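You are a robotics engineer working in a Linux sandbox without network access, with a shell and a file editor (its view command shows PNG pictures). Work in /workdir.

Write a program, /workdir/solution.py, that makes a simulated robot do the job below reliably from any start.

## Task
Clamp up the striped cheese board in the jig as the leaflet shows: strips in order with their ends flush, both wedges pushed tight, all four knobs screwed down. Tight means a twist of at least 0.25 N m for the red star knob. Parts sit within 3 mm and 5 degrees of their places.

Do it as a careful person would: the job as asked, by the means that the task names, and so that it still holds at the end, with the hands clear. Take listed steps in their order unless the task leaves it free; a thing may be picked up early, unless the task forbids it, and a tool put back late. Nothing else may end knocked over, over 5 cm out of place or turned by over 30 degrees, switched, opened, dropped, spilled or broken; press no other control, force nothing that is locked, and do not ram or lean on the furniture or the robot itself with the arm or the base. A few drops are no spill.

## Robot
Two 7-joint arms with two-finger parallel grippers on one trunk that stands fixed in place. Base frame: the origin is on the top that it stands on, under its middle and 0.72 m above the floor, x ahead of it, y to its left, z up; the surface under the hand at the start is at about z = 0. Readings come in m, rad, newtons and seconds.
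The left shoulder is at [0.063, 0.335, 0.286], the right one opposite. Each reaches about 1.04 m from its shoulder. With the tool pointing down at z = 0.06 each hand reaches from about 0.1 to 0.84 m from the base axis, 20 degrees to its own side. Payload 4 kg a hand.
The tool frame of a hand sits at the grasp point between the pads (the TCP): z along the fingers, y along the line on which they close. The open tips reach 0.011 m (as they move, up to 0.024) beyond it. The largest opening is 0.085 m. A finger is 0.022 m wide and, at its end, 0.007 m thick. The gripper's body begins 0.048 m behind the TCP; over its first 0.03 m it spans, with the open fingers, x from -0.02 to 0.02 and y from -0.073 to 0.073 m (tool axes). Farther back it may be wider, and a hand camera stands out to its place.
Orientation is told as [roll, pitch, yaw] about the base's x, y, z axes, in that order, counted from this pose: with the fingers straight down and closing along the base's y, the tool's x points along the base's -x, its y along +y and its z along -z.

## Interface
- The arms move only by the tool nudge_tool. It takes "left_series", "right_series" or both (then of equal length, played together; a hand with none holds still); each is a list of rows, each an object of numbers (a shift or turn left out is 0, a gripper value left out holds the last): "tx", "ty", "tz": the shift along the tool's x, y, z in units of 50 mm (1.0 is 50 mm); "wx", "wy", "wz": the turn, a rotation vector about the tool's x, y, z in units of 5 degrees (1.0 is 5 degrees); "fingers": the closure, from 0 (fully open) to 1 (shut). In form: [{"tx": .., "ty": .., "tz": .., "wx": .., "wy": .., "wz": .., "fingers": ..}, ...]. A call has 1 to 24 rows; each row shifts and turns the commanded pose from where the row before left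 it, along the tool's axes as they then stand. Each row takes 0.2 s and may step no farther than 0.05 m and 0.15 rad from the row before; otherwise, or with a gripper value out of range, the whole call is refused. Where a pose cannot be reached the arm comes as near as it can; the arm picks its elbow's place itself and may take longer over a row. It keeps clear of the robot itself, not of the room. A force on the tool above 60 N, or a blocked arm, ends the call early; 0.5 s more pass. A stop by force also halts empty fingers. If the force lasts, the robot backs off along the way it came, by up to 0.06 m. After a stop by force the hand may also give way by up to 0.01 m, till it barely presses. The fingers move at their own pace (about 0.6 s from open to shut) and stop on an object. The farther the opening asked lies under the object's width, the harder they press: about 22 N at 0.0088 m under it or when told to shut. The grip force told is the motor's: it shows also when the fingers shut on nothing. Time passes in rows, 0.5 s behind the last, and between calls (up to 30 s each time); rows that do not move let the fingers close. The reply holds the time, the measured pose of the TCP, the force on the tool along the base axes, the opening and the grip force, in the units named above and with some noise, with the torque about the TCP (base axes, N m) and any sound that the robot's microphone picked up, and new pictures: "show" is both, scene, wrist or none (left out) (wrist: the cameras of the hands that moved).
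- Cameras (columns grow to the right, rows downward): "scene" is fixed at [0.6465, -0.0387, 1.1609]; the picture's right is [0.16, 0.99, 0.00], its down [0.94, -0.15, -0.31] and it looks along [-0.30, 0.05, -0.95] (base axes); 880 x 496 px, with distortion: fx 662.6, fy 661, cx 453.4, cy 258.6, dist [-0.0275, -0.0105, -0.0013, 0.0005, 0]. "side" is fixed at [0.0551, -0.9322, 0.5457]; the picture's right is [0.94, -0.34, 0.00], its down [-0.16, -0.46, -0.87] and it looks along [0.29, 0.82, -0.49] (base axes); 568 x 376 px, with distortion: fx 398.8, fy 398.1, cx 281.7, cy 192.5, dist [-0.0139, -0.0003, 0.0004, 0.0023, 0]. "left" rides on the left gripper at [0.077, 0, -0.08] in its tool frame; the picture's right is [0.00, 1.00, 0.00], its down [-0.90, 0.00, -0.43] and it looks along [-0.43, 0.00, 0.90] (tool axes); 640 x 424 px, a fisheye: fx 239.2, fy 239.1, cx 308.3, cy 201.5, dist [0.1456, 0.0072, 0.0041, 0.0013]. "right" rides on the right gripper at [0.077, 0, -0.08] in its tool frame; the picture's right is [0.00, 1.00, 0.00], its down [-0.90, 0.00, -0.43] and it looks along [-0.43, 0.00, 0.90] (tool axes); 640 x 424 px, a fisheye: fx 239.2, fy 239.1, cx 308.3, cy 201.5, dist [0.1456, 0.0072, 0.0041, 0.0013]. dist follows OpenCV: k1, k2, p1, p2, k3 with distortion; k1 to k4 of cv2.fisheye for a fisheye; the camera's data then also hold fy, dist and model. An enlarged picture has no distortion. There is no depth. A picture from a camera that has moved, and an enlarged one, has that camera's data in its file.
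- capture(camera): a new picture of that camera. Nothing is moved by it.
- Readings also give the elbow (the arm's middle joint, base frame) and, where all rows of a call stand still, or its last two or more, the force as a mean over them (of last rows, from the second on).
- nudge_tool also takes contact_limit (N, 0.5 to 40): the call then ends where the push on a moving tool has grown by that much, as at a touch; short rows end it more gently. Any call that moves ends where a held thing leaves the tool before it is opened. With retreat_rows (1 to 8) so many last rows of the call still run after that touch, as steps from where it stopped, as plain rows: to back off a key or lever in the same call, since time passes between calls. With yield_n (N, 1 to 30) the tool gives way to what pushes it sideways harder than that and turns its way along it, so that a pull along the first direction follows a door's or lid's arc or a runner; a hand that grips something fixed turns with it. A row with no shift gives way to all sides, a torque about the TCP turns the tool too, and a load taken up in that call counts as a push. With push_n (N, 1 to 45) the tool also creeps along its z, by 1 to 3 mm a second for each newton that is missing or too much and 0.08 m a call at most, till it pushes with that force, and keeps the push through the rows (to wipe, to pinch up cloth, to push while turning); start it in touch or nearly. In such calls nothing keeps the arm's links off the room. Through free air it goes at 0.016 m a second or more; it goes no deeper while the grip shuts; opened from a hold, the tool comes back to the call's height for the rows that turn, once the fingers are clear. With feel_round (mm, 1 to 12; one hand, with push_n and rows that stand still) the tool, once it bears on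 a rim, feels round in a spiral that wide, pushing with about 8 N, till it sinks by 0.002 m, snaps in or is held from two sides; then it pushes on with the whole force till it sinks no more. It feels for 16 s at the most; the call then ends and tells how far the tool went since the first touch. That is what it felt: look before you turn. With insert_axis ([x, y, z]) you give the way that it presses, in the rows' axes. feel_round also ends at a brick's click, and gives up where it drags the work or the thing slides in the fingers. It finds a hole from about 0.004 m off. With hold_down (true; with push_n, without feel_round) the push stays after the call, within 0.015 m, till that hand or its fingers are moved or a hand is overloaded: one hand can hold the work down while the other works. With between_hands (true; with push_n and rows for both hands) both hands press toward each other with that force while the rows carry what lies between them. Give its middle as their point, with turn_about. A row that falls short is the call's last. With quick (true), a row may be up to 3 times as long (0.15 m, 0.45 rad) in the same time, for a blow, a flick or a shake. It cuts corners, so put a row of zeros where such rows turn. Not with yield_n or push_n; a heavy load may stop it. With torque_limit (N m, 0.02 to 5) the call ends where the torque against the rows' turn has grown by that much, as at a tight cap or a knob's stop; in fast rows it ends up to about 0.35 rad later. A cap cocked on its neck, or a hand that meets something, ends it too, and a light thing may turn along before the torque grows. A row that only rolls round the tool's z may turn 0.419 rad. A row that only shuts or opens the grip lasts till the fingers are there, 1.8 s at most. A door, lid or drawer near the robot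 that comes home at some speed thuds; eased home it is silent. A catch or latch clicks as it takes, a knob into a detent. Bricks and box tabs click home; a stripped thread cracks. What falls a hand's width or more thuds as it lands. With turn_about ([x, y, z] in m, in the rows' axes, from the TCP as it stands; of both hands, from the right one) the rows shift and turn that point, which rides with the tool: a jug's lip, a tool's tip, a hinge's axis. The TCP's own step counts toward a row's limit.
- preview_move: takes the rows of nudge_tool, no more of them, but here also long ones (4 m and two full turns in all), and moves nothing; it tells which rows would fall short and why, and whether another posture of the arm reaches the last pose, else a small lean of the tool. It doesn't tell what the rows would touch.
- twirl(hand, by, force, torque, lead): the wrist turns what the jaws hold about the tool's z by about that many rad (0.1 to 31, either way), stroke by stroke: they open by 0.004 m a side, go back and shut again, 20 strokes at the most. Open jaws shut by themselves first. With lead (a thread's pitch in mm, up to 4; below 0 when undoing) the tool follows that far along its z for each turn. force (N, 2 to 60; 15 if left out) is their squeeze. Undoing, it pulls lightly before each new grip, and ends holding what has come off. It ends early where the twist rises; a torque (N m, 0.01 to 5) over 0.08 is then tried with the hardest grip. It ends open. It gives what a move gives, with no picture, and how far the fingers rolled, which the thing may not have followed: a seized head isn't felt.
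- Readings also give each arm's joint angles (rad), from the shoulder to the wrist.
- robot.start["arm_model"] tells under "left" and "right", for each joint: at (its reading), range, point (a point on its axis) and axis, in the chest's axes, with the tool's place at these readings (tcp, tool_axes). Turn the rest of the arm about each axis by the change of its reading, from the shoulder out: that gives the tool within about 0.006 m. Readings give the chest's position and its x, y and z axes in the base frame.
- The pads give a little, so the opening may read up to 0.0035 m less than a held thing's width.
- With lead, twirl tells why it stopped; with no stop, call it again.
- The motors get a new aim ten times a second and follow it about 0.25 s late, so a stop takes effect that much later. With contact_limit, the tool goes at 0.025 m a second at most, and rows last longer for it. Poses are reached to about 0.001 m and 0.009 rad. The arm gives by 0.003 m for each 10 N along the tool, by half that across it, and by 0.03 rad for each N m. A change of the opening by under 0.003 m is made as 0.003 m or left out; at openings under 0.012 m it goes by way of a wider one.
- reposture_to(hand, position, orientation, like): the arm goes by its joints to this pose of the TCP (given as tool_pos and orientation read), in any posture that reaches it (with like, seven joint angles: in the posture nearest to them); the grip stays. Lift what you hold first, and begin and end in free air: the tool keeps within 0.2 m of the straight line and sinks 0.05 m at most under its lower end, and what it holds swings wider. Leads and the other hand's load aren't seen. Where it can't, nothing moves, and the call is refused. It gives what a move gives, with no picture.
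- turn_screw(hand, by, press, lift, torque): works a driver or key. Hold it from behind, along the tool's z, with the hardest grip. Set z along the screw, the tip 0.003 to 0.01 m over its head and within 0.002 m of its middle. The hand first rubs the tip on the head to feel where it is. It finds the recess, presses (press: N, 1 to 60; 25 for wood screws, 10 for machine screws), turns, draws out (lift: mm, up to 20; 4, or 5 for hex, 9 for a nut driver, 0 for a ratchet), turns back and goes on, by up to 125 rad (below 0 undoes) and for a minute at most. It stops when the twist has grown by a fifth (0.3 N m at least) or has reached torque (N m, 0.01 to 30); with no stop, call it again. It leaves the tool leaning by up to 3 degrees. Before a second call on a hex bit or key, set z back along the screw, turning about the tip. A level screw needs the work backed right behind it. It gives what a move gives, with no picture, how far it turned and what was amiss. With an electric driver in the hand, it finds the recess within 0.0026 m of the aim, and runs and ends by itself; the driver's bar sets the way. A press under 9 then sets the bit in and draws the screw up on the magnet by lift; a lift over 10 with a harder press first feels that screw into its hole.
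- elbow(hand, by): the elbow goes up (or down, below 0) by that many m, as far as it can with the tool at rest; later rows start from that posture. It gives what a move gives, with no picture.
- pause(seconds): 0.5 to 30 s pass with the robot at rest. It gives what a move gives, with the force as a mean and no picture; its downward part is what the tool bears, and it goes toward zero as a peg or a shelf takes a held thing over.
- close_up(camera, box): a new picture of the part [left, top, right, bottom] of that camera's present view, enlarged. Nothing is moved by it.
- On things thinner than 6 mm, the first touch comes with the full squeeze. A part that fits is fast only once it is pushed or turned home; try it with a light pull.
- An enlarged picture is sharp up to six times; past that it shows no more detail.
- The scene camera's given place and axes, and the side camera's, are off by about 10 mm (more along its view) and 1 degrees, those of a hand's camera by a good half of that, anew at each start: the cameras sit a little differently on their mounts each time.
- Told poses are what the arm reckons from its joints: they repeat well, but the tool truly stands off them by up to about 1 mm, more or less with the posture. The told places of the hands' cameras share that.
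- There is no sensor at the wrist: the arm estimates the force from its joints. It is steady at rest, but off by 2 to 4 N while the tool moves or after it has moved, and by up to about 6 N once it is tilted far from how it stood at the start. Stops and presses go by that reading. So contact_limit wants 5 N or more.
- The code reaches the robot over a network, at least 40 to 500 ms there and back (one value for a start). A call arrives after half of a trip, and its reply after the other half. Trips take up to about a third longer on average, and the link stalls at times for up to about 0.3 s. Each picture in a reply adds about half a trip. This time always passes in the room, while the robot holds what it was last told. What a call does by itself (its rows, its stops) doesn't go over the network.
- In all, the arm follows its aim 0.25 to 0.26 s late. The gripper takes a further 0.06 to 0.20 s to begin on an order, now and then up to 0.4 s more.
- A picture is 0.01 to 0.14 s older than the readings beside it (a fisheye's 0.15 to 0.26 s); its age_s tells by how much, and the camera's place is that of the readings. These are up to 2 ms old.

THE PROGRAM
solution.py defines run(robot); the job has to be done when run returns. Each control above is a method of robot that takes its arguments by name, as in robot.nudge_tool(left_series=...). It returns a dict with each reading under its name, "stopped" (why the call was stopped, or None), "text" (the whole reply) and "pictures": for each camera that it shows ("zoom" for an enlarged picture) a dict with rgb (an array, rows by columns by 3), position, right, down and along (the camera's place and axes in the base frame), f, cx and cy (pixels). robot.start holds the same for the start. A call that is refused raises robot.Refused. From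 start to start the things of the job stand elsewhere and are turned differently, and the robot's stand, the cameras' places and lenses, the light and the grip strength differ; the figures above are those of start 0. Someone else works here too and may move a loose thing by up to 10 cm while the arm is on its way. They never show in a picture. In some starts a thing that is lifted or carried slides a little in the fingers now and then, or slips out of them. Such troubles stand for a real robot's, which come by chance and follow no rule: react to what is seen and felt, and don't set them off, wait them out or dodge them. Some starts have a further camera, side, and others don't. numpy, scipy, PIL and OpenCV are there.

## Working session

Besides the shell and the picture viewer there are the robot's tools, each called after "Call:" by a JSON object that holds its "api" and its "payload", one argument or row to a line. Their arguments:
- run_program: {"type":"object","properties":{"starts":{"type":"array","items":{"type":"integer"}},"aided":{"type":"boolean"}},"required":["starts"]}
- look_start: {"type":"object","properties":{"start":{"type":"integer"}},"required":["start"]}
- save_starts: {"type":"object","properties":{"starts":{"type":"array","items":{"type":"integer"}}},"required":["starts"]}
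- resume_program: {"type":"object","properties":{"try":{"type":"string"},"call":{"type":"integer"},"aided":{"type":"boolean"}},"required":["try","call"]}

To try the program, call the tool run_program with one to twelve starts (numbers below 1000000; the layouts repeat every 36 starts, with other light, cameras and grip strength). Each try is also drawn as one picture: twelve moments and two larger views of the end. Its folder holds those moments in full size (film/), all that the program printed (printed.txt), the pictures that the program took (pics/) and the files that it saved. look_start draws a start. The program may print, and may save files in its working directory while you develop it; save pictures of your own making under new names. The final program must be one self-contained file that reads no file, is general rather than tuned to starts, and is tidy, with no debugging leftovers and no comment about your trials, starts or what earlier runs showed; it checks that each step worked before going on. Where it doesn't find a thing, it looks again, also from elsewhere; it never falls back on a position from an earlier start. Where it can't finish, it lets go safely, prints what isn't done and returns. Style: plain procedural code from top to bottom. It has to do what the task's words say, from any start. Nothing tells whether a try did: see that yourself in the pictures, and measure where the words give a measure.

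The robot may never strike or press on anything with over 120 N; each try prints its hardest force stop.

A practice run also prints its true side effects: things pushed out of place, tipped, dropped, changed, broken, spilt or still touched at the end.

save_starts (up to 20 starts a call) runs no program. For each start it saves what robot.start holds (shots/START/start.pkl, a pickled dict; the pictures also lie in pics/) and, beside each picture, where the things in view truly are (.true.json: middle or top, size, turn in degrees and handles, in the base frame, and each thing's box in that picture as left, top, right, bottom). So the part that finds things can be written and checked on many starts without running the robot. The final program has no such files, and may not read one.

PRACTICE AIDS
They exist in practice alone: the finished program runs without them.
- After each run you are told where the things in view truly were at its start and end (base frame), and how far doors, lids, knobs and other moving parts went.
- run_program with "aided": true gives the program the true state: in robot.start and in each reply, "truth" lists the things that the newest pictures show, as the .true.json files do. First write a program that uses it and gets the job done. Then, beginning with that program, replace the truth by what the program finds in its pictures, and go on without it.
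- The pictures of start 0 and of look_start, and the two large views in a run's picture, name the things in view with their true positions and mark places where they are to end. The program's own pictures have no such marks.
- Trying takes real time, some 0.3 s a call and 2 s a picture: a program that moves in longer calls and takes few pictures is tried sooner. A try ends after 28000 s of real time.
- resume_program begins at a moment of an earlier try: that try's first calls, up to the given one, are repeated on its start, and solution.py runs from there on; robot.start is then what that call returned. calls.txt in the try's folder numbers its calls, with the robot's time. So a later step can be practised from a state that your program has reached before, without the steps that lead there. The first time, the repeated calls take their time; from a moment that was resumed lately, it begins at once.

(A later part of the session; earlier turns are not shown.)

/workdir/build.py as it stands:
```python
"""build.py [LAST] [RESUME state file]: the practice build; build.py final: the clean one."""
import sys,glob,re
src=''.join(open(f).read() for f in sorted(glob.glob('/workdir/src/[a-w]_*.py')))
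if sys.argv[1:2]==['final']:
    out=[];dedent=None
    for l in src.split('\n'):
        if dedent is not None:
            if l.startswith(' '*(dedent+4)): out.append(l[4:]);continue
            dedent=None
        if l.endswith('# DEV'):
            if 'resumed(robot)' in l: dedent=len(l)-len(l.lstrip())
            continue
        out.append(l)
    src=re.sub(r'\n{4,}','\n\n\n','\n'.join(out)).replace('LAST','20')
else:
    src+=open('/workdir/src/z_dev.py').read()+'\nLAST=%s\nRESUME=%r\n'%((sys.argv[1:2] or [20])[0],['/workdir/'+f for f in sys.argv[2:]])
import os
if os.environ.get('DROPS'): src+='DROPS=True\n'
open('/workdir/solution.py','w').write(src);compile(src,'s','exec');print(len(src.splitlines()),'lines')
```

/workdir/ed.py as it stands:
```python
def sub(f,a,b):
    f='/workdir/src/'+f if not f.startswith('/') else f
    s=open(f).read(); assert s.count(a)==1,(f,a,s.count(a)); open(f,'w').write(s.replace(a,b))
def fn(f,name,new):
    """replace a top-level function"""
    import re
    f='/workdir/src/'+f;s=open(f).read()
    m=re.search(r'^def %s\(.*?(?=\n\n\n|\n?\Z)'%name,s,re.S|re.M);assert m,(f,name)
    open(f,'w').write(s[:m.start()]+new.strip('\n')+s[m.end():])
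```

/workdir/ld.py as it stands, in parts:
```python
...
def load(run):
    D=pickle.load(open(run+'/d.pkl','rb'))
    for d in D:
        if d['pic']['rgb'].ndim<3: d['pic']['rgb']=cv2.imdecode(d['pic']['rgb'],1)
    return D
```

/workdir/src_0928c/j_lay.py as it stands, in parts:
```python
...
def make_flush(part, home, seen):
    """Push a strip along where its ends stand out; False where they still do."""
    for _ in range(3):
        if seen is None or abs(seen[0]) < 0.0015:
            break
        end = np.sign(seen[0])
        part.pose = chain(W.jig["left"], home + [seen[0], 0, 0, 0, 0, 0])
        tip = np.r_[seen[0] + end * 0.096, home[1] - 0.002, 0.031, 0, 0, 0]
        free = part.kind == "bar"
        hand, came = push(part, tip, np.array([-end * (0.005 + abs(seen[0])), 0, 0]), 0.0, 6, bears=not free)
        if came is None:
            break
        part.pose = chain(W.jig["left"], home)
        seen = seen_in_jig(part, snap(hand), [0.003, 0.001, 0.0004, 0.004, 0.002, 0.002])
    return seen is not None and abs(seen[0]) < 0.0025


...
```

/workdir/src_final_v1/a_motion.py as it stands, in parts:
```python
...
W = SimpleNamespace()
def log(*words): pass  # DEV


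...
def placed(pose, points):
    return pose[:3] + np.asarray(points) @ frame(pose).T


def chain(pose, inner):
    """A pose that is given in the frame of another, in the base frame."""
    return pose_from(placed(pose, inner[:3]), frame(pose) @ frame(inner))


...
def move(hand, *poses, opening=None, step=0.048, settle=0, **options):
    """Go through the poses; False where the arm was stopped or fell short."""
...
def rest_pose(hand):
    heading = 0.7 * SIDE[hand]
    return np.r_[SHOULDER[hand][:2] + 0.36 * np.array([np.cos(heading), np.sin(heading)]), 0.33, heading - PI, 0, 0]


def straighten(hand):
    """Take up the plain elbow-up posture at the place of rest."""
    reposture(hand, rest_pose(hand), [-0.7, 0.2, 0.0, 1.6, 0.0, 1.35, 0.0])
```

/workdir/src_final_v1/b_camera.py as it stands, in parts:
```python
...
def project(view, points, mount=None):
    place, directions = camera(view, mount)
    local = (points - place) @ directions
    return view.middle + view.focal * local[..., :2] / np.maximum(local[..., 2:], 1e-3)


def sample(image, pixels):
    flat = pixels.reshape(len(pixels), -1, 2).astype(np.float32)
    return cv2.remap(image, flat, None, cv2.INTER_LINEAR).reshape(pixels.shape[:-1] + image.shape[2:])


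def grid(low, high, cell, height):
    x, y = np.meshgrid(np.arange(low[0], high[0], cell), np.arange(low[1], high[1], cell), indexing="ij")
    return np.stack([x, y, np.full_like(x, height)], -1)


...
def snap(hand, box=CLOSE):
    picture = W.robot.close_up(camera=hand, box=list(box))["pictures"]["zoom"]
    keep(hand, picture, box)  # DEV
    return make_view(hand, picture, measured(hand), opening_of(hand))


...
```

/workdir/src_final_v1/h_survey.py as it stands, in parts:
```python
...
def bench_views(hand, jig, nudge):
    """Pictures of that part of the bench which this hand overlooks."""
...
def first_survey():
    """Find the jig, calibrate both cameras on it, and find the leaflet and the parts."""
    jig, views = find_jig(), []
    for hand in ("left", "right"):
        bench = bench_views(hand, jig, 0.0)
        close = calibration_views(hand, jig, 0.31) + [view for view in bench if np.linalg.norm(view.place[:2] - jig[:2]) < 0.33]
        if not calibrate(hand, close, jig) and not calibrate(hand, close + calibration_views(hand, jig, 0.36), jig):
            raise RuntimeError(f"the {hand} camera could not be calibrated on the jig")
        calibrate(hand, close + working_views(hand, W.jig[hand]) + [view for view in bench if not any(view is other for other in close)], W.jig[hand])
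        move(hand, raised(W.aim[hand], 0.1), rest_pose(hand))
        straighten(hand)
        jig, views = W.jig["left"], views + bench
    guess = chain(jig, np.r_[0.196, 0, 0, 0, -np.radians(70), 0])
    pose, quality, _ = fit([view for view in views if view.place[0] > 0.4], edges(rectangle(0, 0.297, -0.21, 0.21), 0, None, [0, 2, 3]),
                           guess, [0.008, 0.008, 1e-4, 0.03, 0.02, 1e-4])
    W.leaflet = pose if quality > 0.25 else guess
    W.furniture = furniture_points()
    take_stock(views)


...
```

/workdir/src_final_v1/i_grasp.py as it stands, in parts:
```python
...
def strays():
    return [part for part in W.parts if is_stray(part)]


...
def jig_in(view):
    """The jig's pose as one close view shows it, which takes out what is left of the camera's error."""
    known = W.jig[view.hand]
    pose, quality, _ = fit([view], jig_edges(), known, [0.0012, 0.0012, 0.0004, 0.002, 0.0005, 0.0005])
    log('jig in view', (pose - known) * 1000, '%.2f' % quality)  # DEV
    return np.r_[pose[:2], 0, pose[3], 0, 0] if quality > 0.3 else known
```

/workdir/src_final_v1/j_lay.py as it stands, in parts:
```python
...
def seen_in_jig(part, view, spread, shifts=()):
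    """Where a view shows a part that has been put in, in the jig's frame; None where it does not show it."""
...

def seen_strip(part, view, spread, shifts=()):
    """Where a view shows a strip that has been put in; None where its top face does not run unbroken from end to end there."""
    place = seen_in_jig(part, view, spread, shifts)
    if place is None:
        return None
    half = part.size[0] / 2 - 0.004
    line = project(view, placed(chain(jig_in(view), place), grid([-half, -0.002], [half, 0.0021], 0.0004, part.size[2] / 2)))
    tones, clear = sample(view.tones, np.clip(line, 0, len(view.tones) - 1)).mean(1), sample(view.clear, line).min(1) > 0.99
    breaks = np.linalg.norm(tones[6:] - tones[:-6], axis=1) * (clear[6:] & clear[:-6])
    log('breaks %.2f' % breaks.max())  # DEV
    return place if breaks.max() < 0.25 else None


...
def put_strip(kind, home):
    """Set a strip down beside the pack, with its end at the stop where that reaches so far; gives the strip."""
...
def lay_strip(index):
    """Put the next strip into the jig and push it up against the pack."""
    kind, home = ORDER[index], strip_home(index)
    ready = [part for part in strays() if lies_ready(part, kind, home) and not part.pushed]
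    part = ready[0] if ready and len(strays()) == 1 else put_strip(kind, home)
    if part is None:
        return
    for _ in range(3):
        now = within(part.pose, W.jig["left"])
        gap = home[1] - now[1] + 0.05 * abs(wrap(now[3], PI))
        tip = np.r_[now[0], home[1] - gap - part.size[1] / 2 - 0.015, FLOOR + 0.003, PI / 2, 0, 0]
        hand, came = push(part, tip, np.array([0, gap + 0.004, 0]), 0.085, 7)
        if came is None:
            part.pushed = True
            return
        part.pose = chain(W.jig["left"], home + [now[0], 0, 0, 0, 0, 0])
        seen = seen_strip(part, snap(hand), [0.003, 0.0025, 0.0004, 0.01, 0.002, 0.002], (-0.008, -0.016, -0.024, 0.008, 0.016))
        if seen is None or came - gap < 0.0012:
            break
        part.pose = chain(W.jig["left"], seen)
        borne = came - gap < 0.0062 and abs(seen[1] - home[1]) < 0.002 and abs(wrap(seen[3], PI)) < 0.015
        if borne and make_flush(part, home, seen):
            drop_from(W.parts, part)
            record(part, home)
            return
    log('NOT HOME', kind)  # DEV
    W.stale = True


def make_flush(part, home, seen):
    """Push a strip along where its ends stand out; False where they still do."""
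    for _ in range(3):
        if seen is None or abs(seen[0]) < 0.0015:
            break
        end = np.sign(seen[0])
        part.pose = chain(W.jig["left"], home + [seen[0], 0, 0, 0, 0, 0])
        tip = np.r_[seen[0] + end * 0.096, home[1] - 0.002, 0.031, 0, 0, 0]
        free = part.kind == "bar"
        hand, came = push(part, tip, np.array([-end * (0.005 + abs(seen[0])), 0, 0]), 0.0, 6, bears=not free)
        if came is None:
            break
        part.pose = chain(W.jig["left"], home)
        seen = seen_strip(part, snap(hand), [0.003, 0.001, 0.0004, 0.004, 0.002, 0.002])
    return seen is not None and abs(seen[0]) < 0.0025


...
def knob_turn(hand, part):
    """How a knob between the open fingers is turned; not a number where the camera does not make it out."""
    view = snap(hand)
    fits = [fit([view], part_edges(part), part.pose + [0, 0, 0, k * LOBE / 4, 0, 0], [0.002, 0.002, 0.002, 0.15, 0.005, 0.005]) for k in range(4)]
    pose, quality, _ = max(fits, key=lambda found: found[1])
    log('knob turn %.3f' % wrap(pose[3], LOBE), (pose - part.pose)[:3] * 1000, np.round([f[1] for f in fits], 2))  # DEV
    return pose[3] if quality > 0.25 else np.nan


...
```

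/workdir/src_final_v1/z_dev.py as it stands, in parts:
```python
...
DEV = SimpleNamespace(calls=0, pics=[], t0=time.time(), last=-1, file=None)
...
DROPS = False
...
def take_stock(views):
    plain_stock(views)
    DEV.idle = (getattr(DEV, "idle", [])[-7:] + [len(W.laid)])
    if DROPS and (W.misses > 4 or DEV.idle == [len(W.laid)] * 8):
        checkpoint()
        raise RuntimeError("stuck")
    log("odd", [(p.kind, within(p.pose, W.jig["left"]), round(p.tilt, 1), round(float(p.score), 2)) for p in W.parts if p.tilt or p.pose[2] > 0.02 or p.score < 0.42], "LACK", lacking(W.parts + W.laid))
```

```bash
cd /workdir && cat > t42.py <<'EOF'
import glob,pickle,re,numpy as np
for run in sorted(glob.glob('runs/03[89]_*')+glob.glob('runs/04[036]_*')):
    try: D=pickle.load(open(run+'/d.pkl','rb'))
    except Exception: continue
    cal={h:[round(d['q'][1],1) for d in D if d['hand']==h and int(d['tag'].split()[0])<66 and d['pose'][2]<0.26] for h in('left','right')}
    work=[(d['tag'],d['hand'],round(d['q'][1],1)) for d in D if d['tag'].split()[1] in('lay_strip','make_flush','look_in_hand','view_over','fit_caul','knob_turn') and d['q'][1]<-0.15]
    q=[float(l.split()[-1]) for l in open(run+'/log.txt') if 'jig in view' in l]
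    print(run[5:],{h[0]:(min(c),max(c)) for h,c in cal.items() if c},len(work),work[:2],'q<.45: %d/%d'%(sum(x<0.45 for x in q),len(q)))
EOF
timeout 100 python t42.py | cut -c1-170; grep -n 'W.jig' src/[a-w]*.py | grep -v 'W.jig\["left"\]' | cut -c1-170
```

```text
038_start48 {'l': (-0.0, 0.6), 'r': (1.0, 1.1)} 0 [] q<.45: 9/51
038_start49 {'l': (0.1, 0.8), 'r': (-1.2, -0.6)} 0 [] q<.45: 8/51
038_start50 {'l': (0.1, 0.8), 'r': (-1.3, -0.6)} 0 [] q<.45: 9/49
038_start51 {'l': (0.2, 0.9), 'r': (-1.2, -0.5)} 0 [] q<.45: 2/50
038_start52 {'l': (0.1, 0.8), 'r': (-1.2, -0.6)} 0 [] q<.45: 8/49
038_start53 {'l': (0.2, 0.9), 'r': (-1.2, -0.5)} 0 [] q<.45: 9/52
038_start54 {'l': (0.1, 0.8), 'r': (-1.2, -0.5)} 0 [] q<.45: 9/52
038_start55 {'l': (0.1, 0.8), 'r': (-1.2, -0.6)} 0 [] q<.45: 10/49
038_start56 {'l': (0.2, 0.9), 'r': (-1.2, -0.5)} 0 [] q<.45: 7/50
038_start57 {'l': (0.1, 0.8), 'r': (-1.2, -0.6)} 0 [] q<.45: 10/50
038_start58 {'l': (0.2, 0.9), 'r': (-1.2, -0.5)} 0 [] q<.45: 3/57
038_start59 {'l': (0.2, 0.9), 'r': (-1.2, -0.5)} 0 [] q<.45: 11/57
039_start60 {'l': (0.2, 0.9), 'r': (-1.2, -0.5)} 0 [] q<.45: 8/49
039_start61 {'l': (0.2, 0.8), 'r': (-1.2, -0.5)} 0 [] q<.45: 0/29
039_start62 {'l': (0.2, 0.9), 'r': (-1.2, -0.5)} 0 [] q<.45: 3/58
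039_start63 {'l': (0.1, 0.8), 'r': (-1.2, -0.5)} 0 [] q<.45: 10/58
039_start64 {'l': (0.2, 0.9), 'r': (-1.2, -0.5)} 0 [] q<.45: 8/51
039_start65 {'l': (0.0, 0.7), 'r': (1.0, 1.1)} 0 [] q<.45: 8/94
039_start66 {'l': (0.2, 0.9), 'r': (-1.2, -0.5)} 0 [] q<.45: 9/51
039_start67 {'l': (0.1, 0.8), 'r': (-1.2, -0.6)} 0 [] q<.45: 9/60
039_start68 {'l': (0.2, 0.9), 'r': (-1.2, -0.5)} 0 [] q<.45: 9/49
039_start69 {'l': (0.1, 0.8), 'r': (-1.3, -0.6)} 0 [] q<.45: 1/49
039_start70 {'l': (0.0, 0.8), 'r': (1.0, 1.1)} 0 [] q<.45: 0/45
039_start71 {'l': (0.1, 0.8), 'r': (-1.2, -0.5)} 0 [] q<.45: 1/56
040_start108 {'l': (0.2, 0.9), 'r': (-1.2, -0.5)} 0 [] q<.45: 0/41
040_start109 {'l': (0.2, 0.9), 'r': (-1.2, -0.5)} 0 [] q<.45: 1/26
040_start110 {'l': (0.2, 0.9), 'r': (-1.2, -0.5)} 0 [] q<.45: 0/25
040_start111 {'l': (0.1, 0.8), 'r': (-1.2, -0.5)} 0 [] q<.45: 1/26
040_start112 {'l': (0.2, 0.9), 'r': (-1.2, -0.5)} 0 [] q<.45: 2/56
040_start113 {'l': (0.2, 0.9), 'r': (-1.2, -0.5)} 0 [] q<.45: 0/44
040_start114 {'l': (0.2, 0.8), 'r': (-1.2, -0.5)} 0 [] q<.45: 1/41
040_start115 {'l': (0.2, 0.9), 'r': (-1.2, -0.5)} 0 [] q<.45: 0/14
040_start116 {'l': (0.2, 0.9), 'r': (-1.2, -0.5)} 0 [] q<.45: 0/27
040_start117 {'l': (0.2, 0.9), 'r': (-1.2, -0.5)} 0 [] q<.45: 7/44
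043_start72 {'l': (0.2, 0.9), 'r': (-1.2, -0.5)} 0 [] q<.45: 7/49
043_start73 {'l': (0.2, 0.9), 'r': (-1.2, -0.5)} 0 [] q<.45: 1/49
043_start74 {'l': (0.2, 0.9), 'r': (-1.2, -0.5)} 0 [] q<.45: 8/49
043_start75 {'l': (0.2, 0.9), 'r': (-1.2, -0.5)} 0 [] q<.45: 17/68
043_start76 {'l': (0.2, 0.9), 'r': (-1.2, -0.5)} 0 [] q<.45: 9/49
043_start77 {'l': (0.2, 0.9), 'r': (-1.2, -0.5)} 0 [] q<.45: 7/59
043_start78 {'l': (0.2, 0.8), 'r': (-1.2, -0.5)} 0 [] q<.45: 1/49
043_start79 {'l': (0.2, 0.9), 'r': (-1.2, -0.5)} 0 [] q<.45: 2/51
043_start80 {'l': (0.2, 0.9), 'r': (-1.2, -0.5)} 0 [] q<.45: 10/49
043_start81 {'l': (0.1, 0.8), 'r': (-1.2, -0.5)} 0 [] q<.45: 8/51
043_start82 {'l': (0.1, 0.8), 'r': (-1.2, -0.6)} 0 [] q<.45: 0/91
043_start83 {'l': (0.2, 0.9), 'r': (-1.2, -0.5)} 0 [] q<.45: 9/62
046_start89 {'l': (0.1, 0.8), 'r': (-1.2, -0.5)} 0 [] q<.45: 100/139
046_start94 {'l': (0.1, 0.8), 'r': (-1.2, -0.5)} 0 [] q<.45: 0/30
src/d_jig.py:48:    for model, spread in rounds[hand in W.jig:]:
src/d_jig.py:62:    W.jig[hand], W.white[hand] = jig, greys
src/h_survey.py:91:        calibrate(hand, close + working_views(hand, W.jig[hand]) + [view for view in bench if not any(view is other for other in close)], W.jig[hand])
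src/h_survey.py:113:            views += calibration_views(hand, W.jig[hand], 0.31)
src/i_grasp.py:381:    first = for_arm(hand, chain(W.jig[hand], start))
src/i_grasp.py:383:    heading = np.r_[frame(W.jig[hand]) @ way / length, 0, 0, 0]
src/i_grasp.py:427:    first = for_arm(hand, chain(W.jig[hand], start))
src/i_grasp.py:429:        log('on top', within(measured(hand), W.jig[hand]) * 1000, W.read[hand + '_contact_force'])  # DEV
src/i_grasp.py:430:        move(hand, W.aim[hand] + np.r_[frame(W.jig[hand]) @ way, 0, 0, 0], step=0.002, push_n=8)
src/i_grasp.py:432:        log('dragged', within(measured(hand), W.jig[hand]) * 1000, W.read[hand + '_contact_force'])  # DEV
src/i_grasp.py:502:    pose = for_arm(hand, chain(chain(W.jig[hand], place), undo(part.grip)))
src/i_grasp.py:543:    known = W.jig[view.hand]
src/j_lay.py:44:    poses = [(hand, for_arm(hand, chain(chain(W.jig[hand], np.r_[x, y, 0.135, yaw, 0, 0]), np.r_[0.055, 0, 0, 0, 0, 0])))
src/j_lay.py:141:    heading = np.r_[frame(W.jig[hand])[:, 0], 0, 0, 0]
src/j_lay.py:174:        along = frame(W.jig[hand])[:, 0]
src/j_lay.py:298:    if stopped or 0 < angle < 2: log('roll %.2f' % angle, stopped and stopped[:40], within(measured(hand), W.jig[hand]) * 1000, opening_of(hand), W.read[
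src/j_lay.py:323:    return np.r_[placed(W.jig[hand], place[:3] + [0, 0, 0.02]), yaw, 0, 0]
src/m_run.py:10:    W.jig, W.parts, W.laid, W.failed = {}, [], [], []
```

```bash
cd /workdir && python - <<'EOF'
from ed import *
sub('h_survey.py','''    """Find the jig, calibrate both cameras on it, and find the leaflet and the parts."""''',
'''    """Find the jig, calibrate both cameras on it with the arms in their working posture, and find the leaflet and the parts."""''')
sub('h_survey.py','''        bench = bench_views(hand, jig, 0.0)
''','''        bench = bench_views(hand, jig, 0.0)
        move(hand, rest_pose(hand))
        straighten(hand)
''')
fn('j_lay.py','seen_strip','''def unbroken(part, place, view):
    """Whether a view shows a strip's top face running without a break from end to end of a place in the jig."""
    half = part.size[0] / 2 - 0.004
    line = project(view, placed(chain(jig_in(view), place), grid([-half, -0.002], [half, 0.0021], 0.0004, part.size[2] / 2)))
    tones, clear = sample(view.tones, np.clip(line, 0, len(view.tones) - 1)).mean(1), sample(view.clear, line).min(1) > 0.99
    breaks = np.linalg.norm(tones[6:] - tones[:-6], axis=1) * (clear[6:] & clear[:-6])
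    log('breaks %.2f' % breaks.max())  # DEV
    return breaks.max() < 0.25''')
sub('j_lay.py','seen = seen_strip(part, snap(hand), [0.003, 0.001,','seen = seen_in_jig(part, snap(hand), [0.003, 0.001,')
sub('j_lay.py','''    part = ready[0] if ready and len(strays()) == 1 else put_strip(kind, home)
''','''    surveyed = bool(ready) and len(strays()) == 1
    part = ready[0] if surveyed else put_strip(kind, home)
''')
sub('j_lay.py','''        seen = seen_strip(part, snap(hand), [0.003, 0.0025, 0.0004, 0.01, 0.002, 0.002], (-0.008, -0.016, -0.024, 0.008, 0.016))
        if seen is None or came - gap < 0.0012:
''','''        view = snap(hand)
        seen = seen_in_jig(part, view, [0.003, 0.0025, 0.0004, 0.01, 0.002, 0.002], (-0.008, -0.016, -0.024, 0.008, 0.016))
        if seen is None or came - gap < 0.0012 or not (surveyed or unbroken(part, seen, view)):
''')
sub('j_lay.py','borne = came - gap < 0.0062 and','borne = came - gap < 0.008 and')
sub('z_dev.py','''    if DROPS and (W.misses''','''    if LAST < 20 and W.surveys > 3: raise RuntimeError("bounded")
    if DROPS and (W.misses''')
EOF
python build.py 3 && grep -h "pushed" runs/03[89]_*/log.txt runs/043_*/log.txt | awk '$6>10 && $6<40 && $4>$6+3 {print}' | grep -v "of 44" | head -12
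```

```text
2231 lines
609 1018s pushed 17.7 of 14.5 [0.8, -8.2, 2.0] False
525 966s pushed 17.9 of 14.5 [0.8, -5.4, -0.2] False
209 413s pushed 21.8 of 15.0 [-1.0, 0.9, 0.3] False
```

Call:
{"api": "run_program", "payload": {
  "starts": [89,84]
}}

```text
start 89: the program ran to its end; ended at 263 s after 148 calls; force stops 0; side effects: none; picture: runs/047_start89/film.png
truly, at the start (base frame, m): walnut strip middle [0.33, 0.354, 0.016], turned -91.0 degrees; maple strip middle [0.144, -0.104, 0.01], turned 87.0 degrees; padauk strip middle [0.248, 0.309, 0.014], turned -80.0 degrees; maple strip middle [0.171, -0.401, 0.01], turned 86.0 degrees; walnut strip middle [0.406, 0.491, 0.007], turned 96.0 degrees; cherry strip middle [0.332, -0.219, 0.016], turned -93.0 degrees; walnut strip middle [0.333, 0.213, 0.016], turned -85.0 degrees; maple strip middle [0.564, 0.332, 0.01], turned -177.0 degrees; padauk strip middle [0.272, -0.356, 0.015], turned 84.0 degrees; maple strip middle [0.314, 0.257, 0.016], turned -88.0 degrees; walnut strip middle [0.347, -0.282, 0.016], turned -84.0 degrees; pressure bar middle [0.303, -0.484, 0.012], turned -123.0 degrees; yellow wedge middle [0.465, -0.352, 0.016], turned 6.0 degrees; clamping caul middle [0.499, 0.025, 0.012], turned -91.0 degrees; yellow wedge middle [0.469, -0.229, 0.016], turned -158.0 degrees; clamping caul middle [0.549, -0.374, 0.012], turned -79.0 degrees
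truly, at the end (base frame, m): walnut strip middle [0.33, 0.354, 0.016], turned -91.0 degrees; maple strip middle [0.144, -0.104, 0.01], turned 87.0 degrees; padauk strip middle [0.348, 0.096, 0.028], turned -90.0 degrees; maple strip middle [0.171, -0.401, 0.01], turned 86.0 degrees; walnut strip middle [0.406, 0.491, 0.007], turned 96.0 degrees; cherry strip middle [0.332, -0.219, 0.016], turned -93.0 degrees; walnut strip middle [0.348, 0.125, 0.028], turned -90.0 degrees; maple strip middle [0.564, 0.332, 0.01], turned -177.0 degrees; padauk strip middle [0.272, -0.356, 0.015], turned 84.0 degrees; maple strip middle [0.348, 0.11, 0.028], turned -90.0 degrees; walnut strip middle [0.347, -0.282, 0.016], turned -84.0 degrees; pressure bar middle [0.303, -0.484, 0.012], turned -123.0 degrees; yellow wedge middle [0.465, -0.352, 0.016], turned 6.0 degrees; clamping caul middle [0.499, 0.025, 0.012], turned -91.0 degrees; yellow wedge middle [0.469, -0.229, 0.016], turned -158.0 degrees; clamping caul middle [0.549, -0.374, 0.012], turned -79.0 degrees
Not done: maple strip 4, walnut strip 5, cherry strip 6, walnut strip 7, maple strip 8, padauk strip 9, maple strip 10, walnut strip 11, pressure bar, wedge 1, wedge 2, caul 1, caul 2, knob 1, knob 2, knob 3, knob 4, tightening the wedges
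time 263 real 353 1 surveys

start 84: the program ran to its end; ended at 250 s after 139 calls; force stops 0; side effects: none; picture: runs/047_start84/film.png
truly, at the start (base frame, m): walnut strip middle [0.232, 0.717, 0.013], turned -109.0 degrees; maple strip middle [0.16, 0.043, 0.01], turned 90.0 degrees; padauk strip middle [0.484, 0.7, 0.01], turned -172.0 degrees; maple strip middle [0.654, 0.053, 0.01], turned -136.0 degrees; walnut strip middle [0.318, 0.861, 0.016], turned -95.0 degrees; cherry strip middle [0.331, 0.16, 0.016], turned -88.0 degrees; walnut strip middle [0.223, 0.612, 0.013], turned -89.0 degrees; maple strip middle [0.323, 0.796, 0.016], turned -89.0 degrees; padauk strip middle [0.47, 0.06, 0.01], turned 12.0 degrees; maple strip middle [0.318, 0.655, 0.016], turned -88.0 degrees; walnut strip middle [0.384, -0.047, 0.016], turned -9.0 degrees; pressure bar middle [0.192, -0.081, 0.009], turned 14.0 degrees; yellow wedge middle [0.676, 0.152, 0.016], turned -71.0 degrees; clamping caul middle [0.492, 0.451, 0.012], turned -94.0 degrees; yellow wedge middle [0.462, 0.189, 0.016], turned -114.0 degrees; clamping caul middle [0.524, 0.033, 0.012], turned -91.0 degrees
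truly, at the end (base frame, m): walnut strip middle [0.232, 0.717, 0.013], turned -109.0 degrees; maple strip middle [0.348, 0.51, 0.028], turned 90.0 degrees; padauk strip middle [0.484, 0.7, 0.01], turned -172.0 degrees; maple strip middle [0.654, 0.053, 0.01], turned -136.0 degrees; walnut strip middle [0.318, 0.861, 0.016], turned -95.0 degrees; cherry strip middle [0.331, 0.16, 0.016], turned -88.0 degrees; walnut strip middle [0.348, 0.525, 0.028], turned 90.0 degrees; maple strip middle [0.323, 0.796, 0.016], turned -89.0 degrees; padauk strip middle [0.348, 0.496, 0.028], turned 90.0 degrees; maple strip middle [0.318, 0.655, 0.016], turned -88.0 degrees; walnut strip middle [0.384, -0.047, 0.016], turned -9.0 degrees; pressure bar middle [0.192, -0.081, 0.009], turned 14.0 degrees; yellow wedge middle [0.676, 0.152, 0.016], turned -71.0 degrees; clamping caul middle [0.492, 0.451, 0.012], turned -94.0 degrees; yellow wedge middle [0.462, 0.189, 0.016], turned -114.0 degrees; clamping caul middle [0.524, 0.033, 0.012], turned -91.0 degrees
Not done: maple strip 4, walnut strip 5, cherry strip 6, walnut strip 7, maple strip 8, padauk strip 9, maple strip 10, walnut strip 11, pressure bar, wedge 1, wedge 2, caul 1, caul 2, knob 1, knob 2, knob 3, knob 4, tightening the wedges
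time 250 real 323 1 surveys
```

```bash
cd /workdir; for s in 89 84; do grep -h " cal \|pushed\|seen \|jig in view\|NOT HOME\|move ended\|REFUSED\|STOP\|plan " runs/047_start$s/log.txt | uniq | cut -c1-200; done; python - <<'EOF'
import pickle
for s in (89,84):
    D=pickle.load(open(f'runs/047_start{s}/d.pkl','rb'))
    print([(d['hand'][0],round(d['q'][1],1)) for d in D])
EOF
```

```text
28 48s cal left [346.4  21.3   3.1] [ 2.399 -5.57   1.501 -3.916  6.63  -1.624] [0.68 0.63 0.66 0.66 0.68 0.57 0.57 0.68] 0.28441417905569627 [0.995 0.993 1.011]
36 61s cal left [346.6  21.2   1.7] [ 2.718 -6.206  1.305 -5.302  5.418 -0.834] [0.68 0.63 0.66 0.67 0.68 0.57 0.57 0.68 0.69 0.73 0.66 0.64 0.56 0.47] 0.3109936706089275 [0.995 0.993 1.011]
57 96s cal right [351.   21.2  -3.7] [ 2.3  0.2  3.2 -0.1 -7.1 -3.8] [0.67 0.67 0.67 0.71 0.68 0.6 ] 0.407022723494951 [0.966 1.005 1.029]
65 107s cal right [350.5  21.3  -2.4] [ 1.35  -0.246  2.763 -1.967 -4.742 -4.851] [0.68 0.67 0.67 0.71 0.68 0.6  0.71 0.75 0.73 0.69 0.54 0.62] 0.46037121252567303 [0.966 1.004 1.03 ]
67 115s plan left walnut [ 0.331  0.214  0.015  0.09   0.    -0.008] hold [ 0.     0.     0.023  3.142 -0.     0.   ] 0.03 cost 2.80 True
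77 157s jig in view [ 0.174 -0.018 -0.254  0.073 -0.113  0.1  ] 0.72
89 174s pushed 21.3 of 22.0 [-1.8, -1.2, 0.2] True
92 177s jig in view [-0.214  0.46  -0.579 -0.864  0.035  0.169] 0.61
92 177s seen walnut [ -0.  105.   26.5  -0.8   0.    2. ] 1.01 True
92 177s jig in view [-0.214  0.46  -0.579 -0.864  0.035  0.169] 0.61
92 177s plan left maple [0.312 0.258 0.015 0.036 0.    0.009] hold [ 0.     0.     0.023  3.142 -0.     0.   ] 0.032 cost 3.04 True
102 191s jig in view [ 0.251  0.286 -0.515 -0.073 -0.054  0.073] 0.68
114 208s pushed 21.4 of 22.0 [-1.2, -1.7, -0.5] True
117 211s jig in view [ 0.092 -0.191 -0.347 -1.165 -0.012  0.308] 0.59
117 211s seen maple [-0.2 90.  27.  -1.   0.1  1.2] 1.24 True
117 211s jig in view [ 0.092 -0.191 -0.347 -1.165 -0.012  0.308] 0.59
117 211s plan right padauk [ 0.247  0.309  0.014  0.177 -0.056 -0.027] hold [ 0.     0.     0.023  3.142 -0.     0.   ] 0.028 cost 3.22 True
129 233s jig in view [-0.872  1.404  0.382  1.966 -0.062  0.197] 0.62
141 252s pushed 21.7 of 22.0 [0.3, -0.4, -0.7] True
144 254s jig in view [-1.07   0.334  0.744  3.119 -0.005 -0.022] 0.69
144 254s seen padauk [-0.3 76.1 27.3 -1.1 -0.1  0.2] 1.34 True
144 254s jig in view [-1.07   0.334  0.744  3.119 -0.005 -0.022] 0.69
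36 56s cal left [348.8 419.1  -2.7] [-3.818 -3.023  4.567  1.841  2.949  6.832] [0.65 0.61 0.61 0.66 0.58 0.6  0.66 0.58 0.56 0.63] 0.3848195708170126 [0.983 0.985 1.032]
44 70s cal left [348.9 419.   -2.6] [-3.601 -3.783  4.279 -0.053  2.532  6.495] [0.65 0.61 0.61 0.66 0.58 0.59 0.66 0.58 0.56 0.63 0.68 0.69 0.73 0.71 0.4  0.52 0.5  0.44] 0.4161503387655354 [0.983 0.
56 94s cal right [346.3 420.7  -1.5] [-1.085 -3.049  5.021 -5.265  3.205  5.744] [0.66 0.67 0.65 0.66] 0.2473432872327831 [0.96  0.993 1.047]
56 94s cal right [346.3 420.7  -1.5] [-1.089 -3.057  5.017 -5.293  3.213  5.759] [0.66 0.67 0.65 0.66] 0.24641605876488903 [0.96  0.993 1.047]
59 105s plan left walnut [ 0.226  0.612  0.013  0.016 -0.046 -0.003] hold [-0.015  0.     0.023  0.    -0.     0.   ] 0.03 cost 3.18 True
70 142s jig in view [-0.147 -0.077  0.079 -0.399 -0.088  0.06 ] 0.71
82 162s pushed 22.1 of 22.0 [0.9, 0.3, 1.4] True
85 164s jig in view [ 0.291  0.557 -0.238  0.012  0.006  0.037] 0.64
85 164s seen walnut [ -0.1 105.2  26.7  -1.   -0.2   1.9] 1.25 True
85 164s jig in view [ 0.291  0.557 -0.238  0.012  0.006  0.037] 0.64
85 164s plan left maple [ 0.161  0.042  0.009 -0.014  0.    -0.022] hold [ 0.     0.     0.023  3.142 -0.     0.   ] 0.032 cost 2.79 True
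95 181s jig in view [-0.093 -0.102 -0.429  0.004 -0.015 -0.018] 0.66
107 201s pushed 22.0 of 22.0 [-0.1, -2.1, 1.0] True
110 203s jig in view [-0.32  -0.574 -0.28  -0.019 -0.003  0.038] 0.72
110 203s seen maple [-0.4 90.3 26.8 -0.4 -0.  -0.7] 1.19 True
110 203s jig in view [-0.32  -0.574 -0.28  -0.019 -0.003  0.038] 0.72
110 203s plan left padauk [0.47  0.058 0.009 1.776 0.    0.014] hold [ 0.     0.     0.023  0.    -0.     0.   ] 0.028 cost 2.96 True
120 220s jig in view [-0.087 -0.053 -0.133  0.535  0.034 -0.098] 0.64
132 240s pushed 22.0 of 22.0 [1.3, -1.2, 0.5] True
135 242s jig in view [-0.596 -1.029 -0.422 -0.986 -0.005  0.002] 0.70
135 242s seen padauk [-0.4 76.  25.8 -0.5  0.   0.3] 1.33 True
135 242s jig in view [-0.596 -1.029 -0.422 -0.986 -0.005  0.002] 0.70
[('l', -0.0), ('l', 0.1), ('l', 0.6), ('l', 0.5), ('l', -0.4), ('l', -0.3), ('l', 0.4), ('l', 0.3), ('l', 0.5), ('l', 0.1), ('l', 0.4), ('l', 0.6), ('l', 0.6), ('l', 0.6), ('l', 0.8), ('r', -0.3), ('r', 0.5), ('r', 0.5), ('r', -0.3), ('r', 0.6), ('r', 0.4), ('r', 0.7), ('r', 0.7), ('r', 1.1), ('r', 0.8), ('r', 0.7), ('r', 0.7), ('l', 0.3), ('l', 0.5), ('l', 0.6), ('l', 0.3), ('l', 0.5), ('l', 0.6), ('r', 1.1), ('r', 0.8), ('r', 0.9)]
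[('l', -0.0), ('l', 0.4), ('l', 0.8), ('l', 0.5), ('l', -0.3), ('l', -0.3), ('l', 0.4), ('l', 0.6), ('l', 0.1), ('l', 0.5), ('l', 0.8), ('l', 0.1), ('l', -0.0), ('l', 0.1), ('l', 0.0), ('l', 0.3), ('l', 0.3), ('l', 0.4), ('l', 0.7), ('r', 1.0), ('r', 1.0), ('r', 1.1), ('r', 1.1), ('l', 0.3), ('l', 0.5), ('l', 0.5), ('l', 0.3), ('l', 0.4), ('l', 0.5), ('l', 0.6), ('l', 0.4), ('l', 0.4)]
```

```bash
cd /workdir && python build.py final && cat > chk.py <<'EOF'
import ast,builtins,re
s=open('solution.py').read();t=ast.parse(s)
top={n.name for n in t.body if isinstance(n,ast.FunctionDef)}
for n in t.body:
    if isinstance(n,ast.Assign):
        for x in ast.walk(n):
            if isinstance(x,ast.Name) and isinstance(x.ctx,ast.Store): top.add(x.id)
    if isinstance(n,(ast.Import,ast.ImportFrom)):
        top|={(a.asname or a.name).split('.')[0] for a in n.names}
loads={x.id for x in ast.walk(t) if isinstance(x,ast.Name) and isinstance(x.ctx,ast.Load)}
print('unused top',top-loads)
for f in t.body:
    if isinstance(f,ast.FunctionDef):
        st={x.id for x in ast.walk(f) if isinstance(x,ast.Name) and isinstance(x.ctx,ast.Store)}|{a.arg for x in ast.walk(f) if isinstance(x,ast.arguments) for a in x.args+x.kwonlyargs+[y for y in (x.vararg,x.kwarg) if y]}|{x.name for x in ast.walk(f) if isinstance(x,(ast.FunctionDef,ast.ExceptHandler)) and x is not f and x.name}
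        ld={x.id for x in ast.walk(f) if isinstance(x,ast.Name) and isinstance(x.ctx,ast.Load)}
        u=ld-st-top-set(dir(builtins))
        if u: print('undefined',f.name,u)
        v=st-ld-{'_'}
        if v: print('unused',f.name,v)
print([l for l in s.split('\n') if re.search(r'DEV|log\(|pickle|open\(|LAST|truth',l) and 'np.log' not in l])
EOF
python chk.py; cp solution.py final_v2.py; cp -r src src_final_v2; diff final_v1.py final_v2.py
```

```text
2056 lines
unused top {'run'}
[]
1059c1059
<     """Find the jig, calibrate both cameras on it, and find the leaflet and the parts."""
---
>     """Find the jig, calibrate both cameras on it with the arms in their working posture, and find the leaflet and the parts."""
1062a1063,1064
>         move(hand, rest_pose(hand))
>         straighten(hand)
1645,1649c1647,1648
< def seen_strip(part, view, spread, shifts=()):
<     """Where a view shows a strip that has been put in; None where its top face does not run unbroken from end to end there."""
<     place = seen_in_jig(part, view, spread, shifts)
<     if place is None:
<         return None
---
> def unbroken(part, place, view):
>     """Whether a view shows a strip's top face running without a break from end to end of a place in the jig."""
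1654c1653
<     return place if breaks.max() < 0.25 else None
---
>     return breaks.max() < 0.25
1702c1701,1702
<     part = ready[0] if ready and len(strays()) == 1 else put_strip(kind, home)
---
>     surveyed = bool(ready) and len(strays()) == 1
>     part = ready[0] if surveyed else put_strip(kind, home)
1714,1715c1714,1716
<         seen = seen_strip(part, snap(hand), [0.003, 0.0025, 0.0004, 0.01, 0.002, 0.002], (-0.008, -0.016, -0.024, 0.008, 0.016))
<         if seen is None or came - gap < 0.0012:
---
>         view = snap(hand)
>         seen = seen_in_jig(part, view, [0.003, 0.0025, 0.0004, 0.01, 0.002, 0.002], (-0.008, -0.016, -0.024, 0.008, 0.016))
>         if seen is None or came - gap < 0.0012 or not (surveyed or unbroken(part, seen, view)):
1718c1719
<         borne = came - gap < 0.0062 and abs(seen[1] - home[1]) < 0.002 and abs(wrap(seen[3], PI)) < 0.015
---
>         borne = came - gap < 0.008 and abs(seen[1] - home[1]) < 0.002 and abs(wrap(seen[3], PI)) < 0.015
1739c1740
<         seen = seen_strip(part, snap(hand), [0.003, 0.001, 0.0004, 0.004, 0.002, 0.002])
---
>         seen = seen_in_jig(part, snap(hand), [0.003, 0.001, 0.0004, 0.004, 0.002, 0.002])
```

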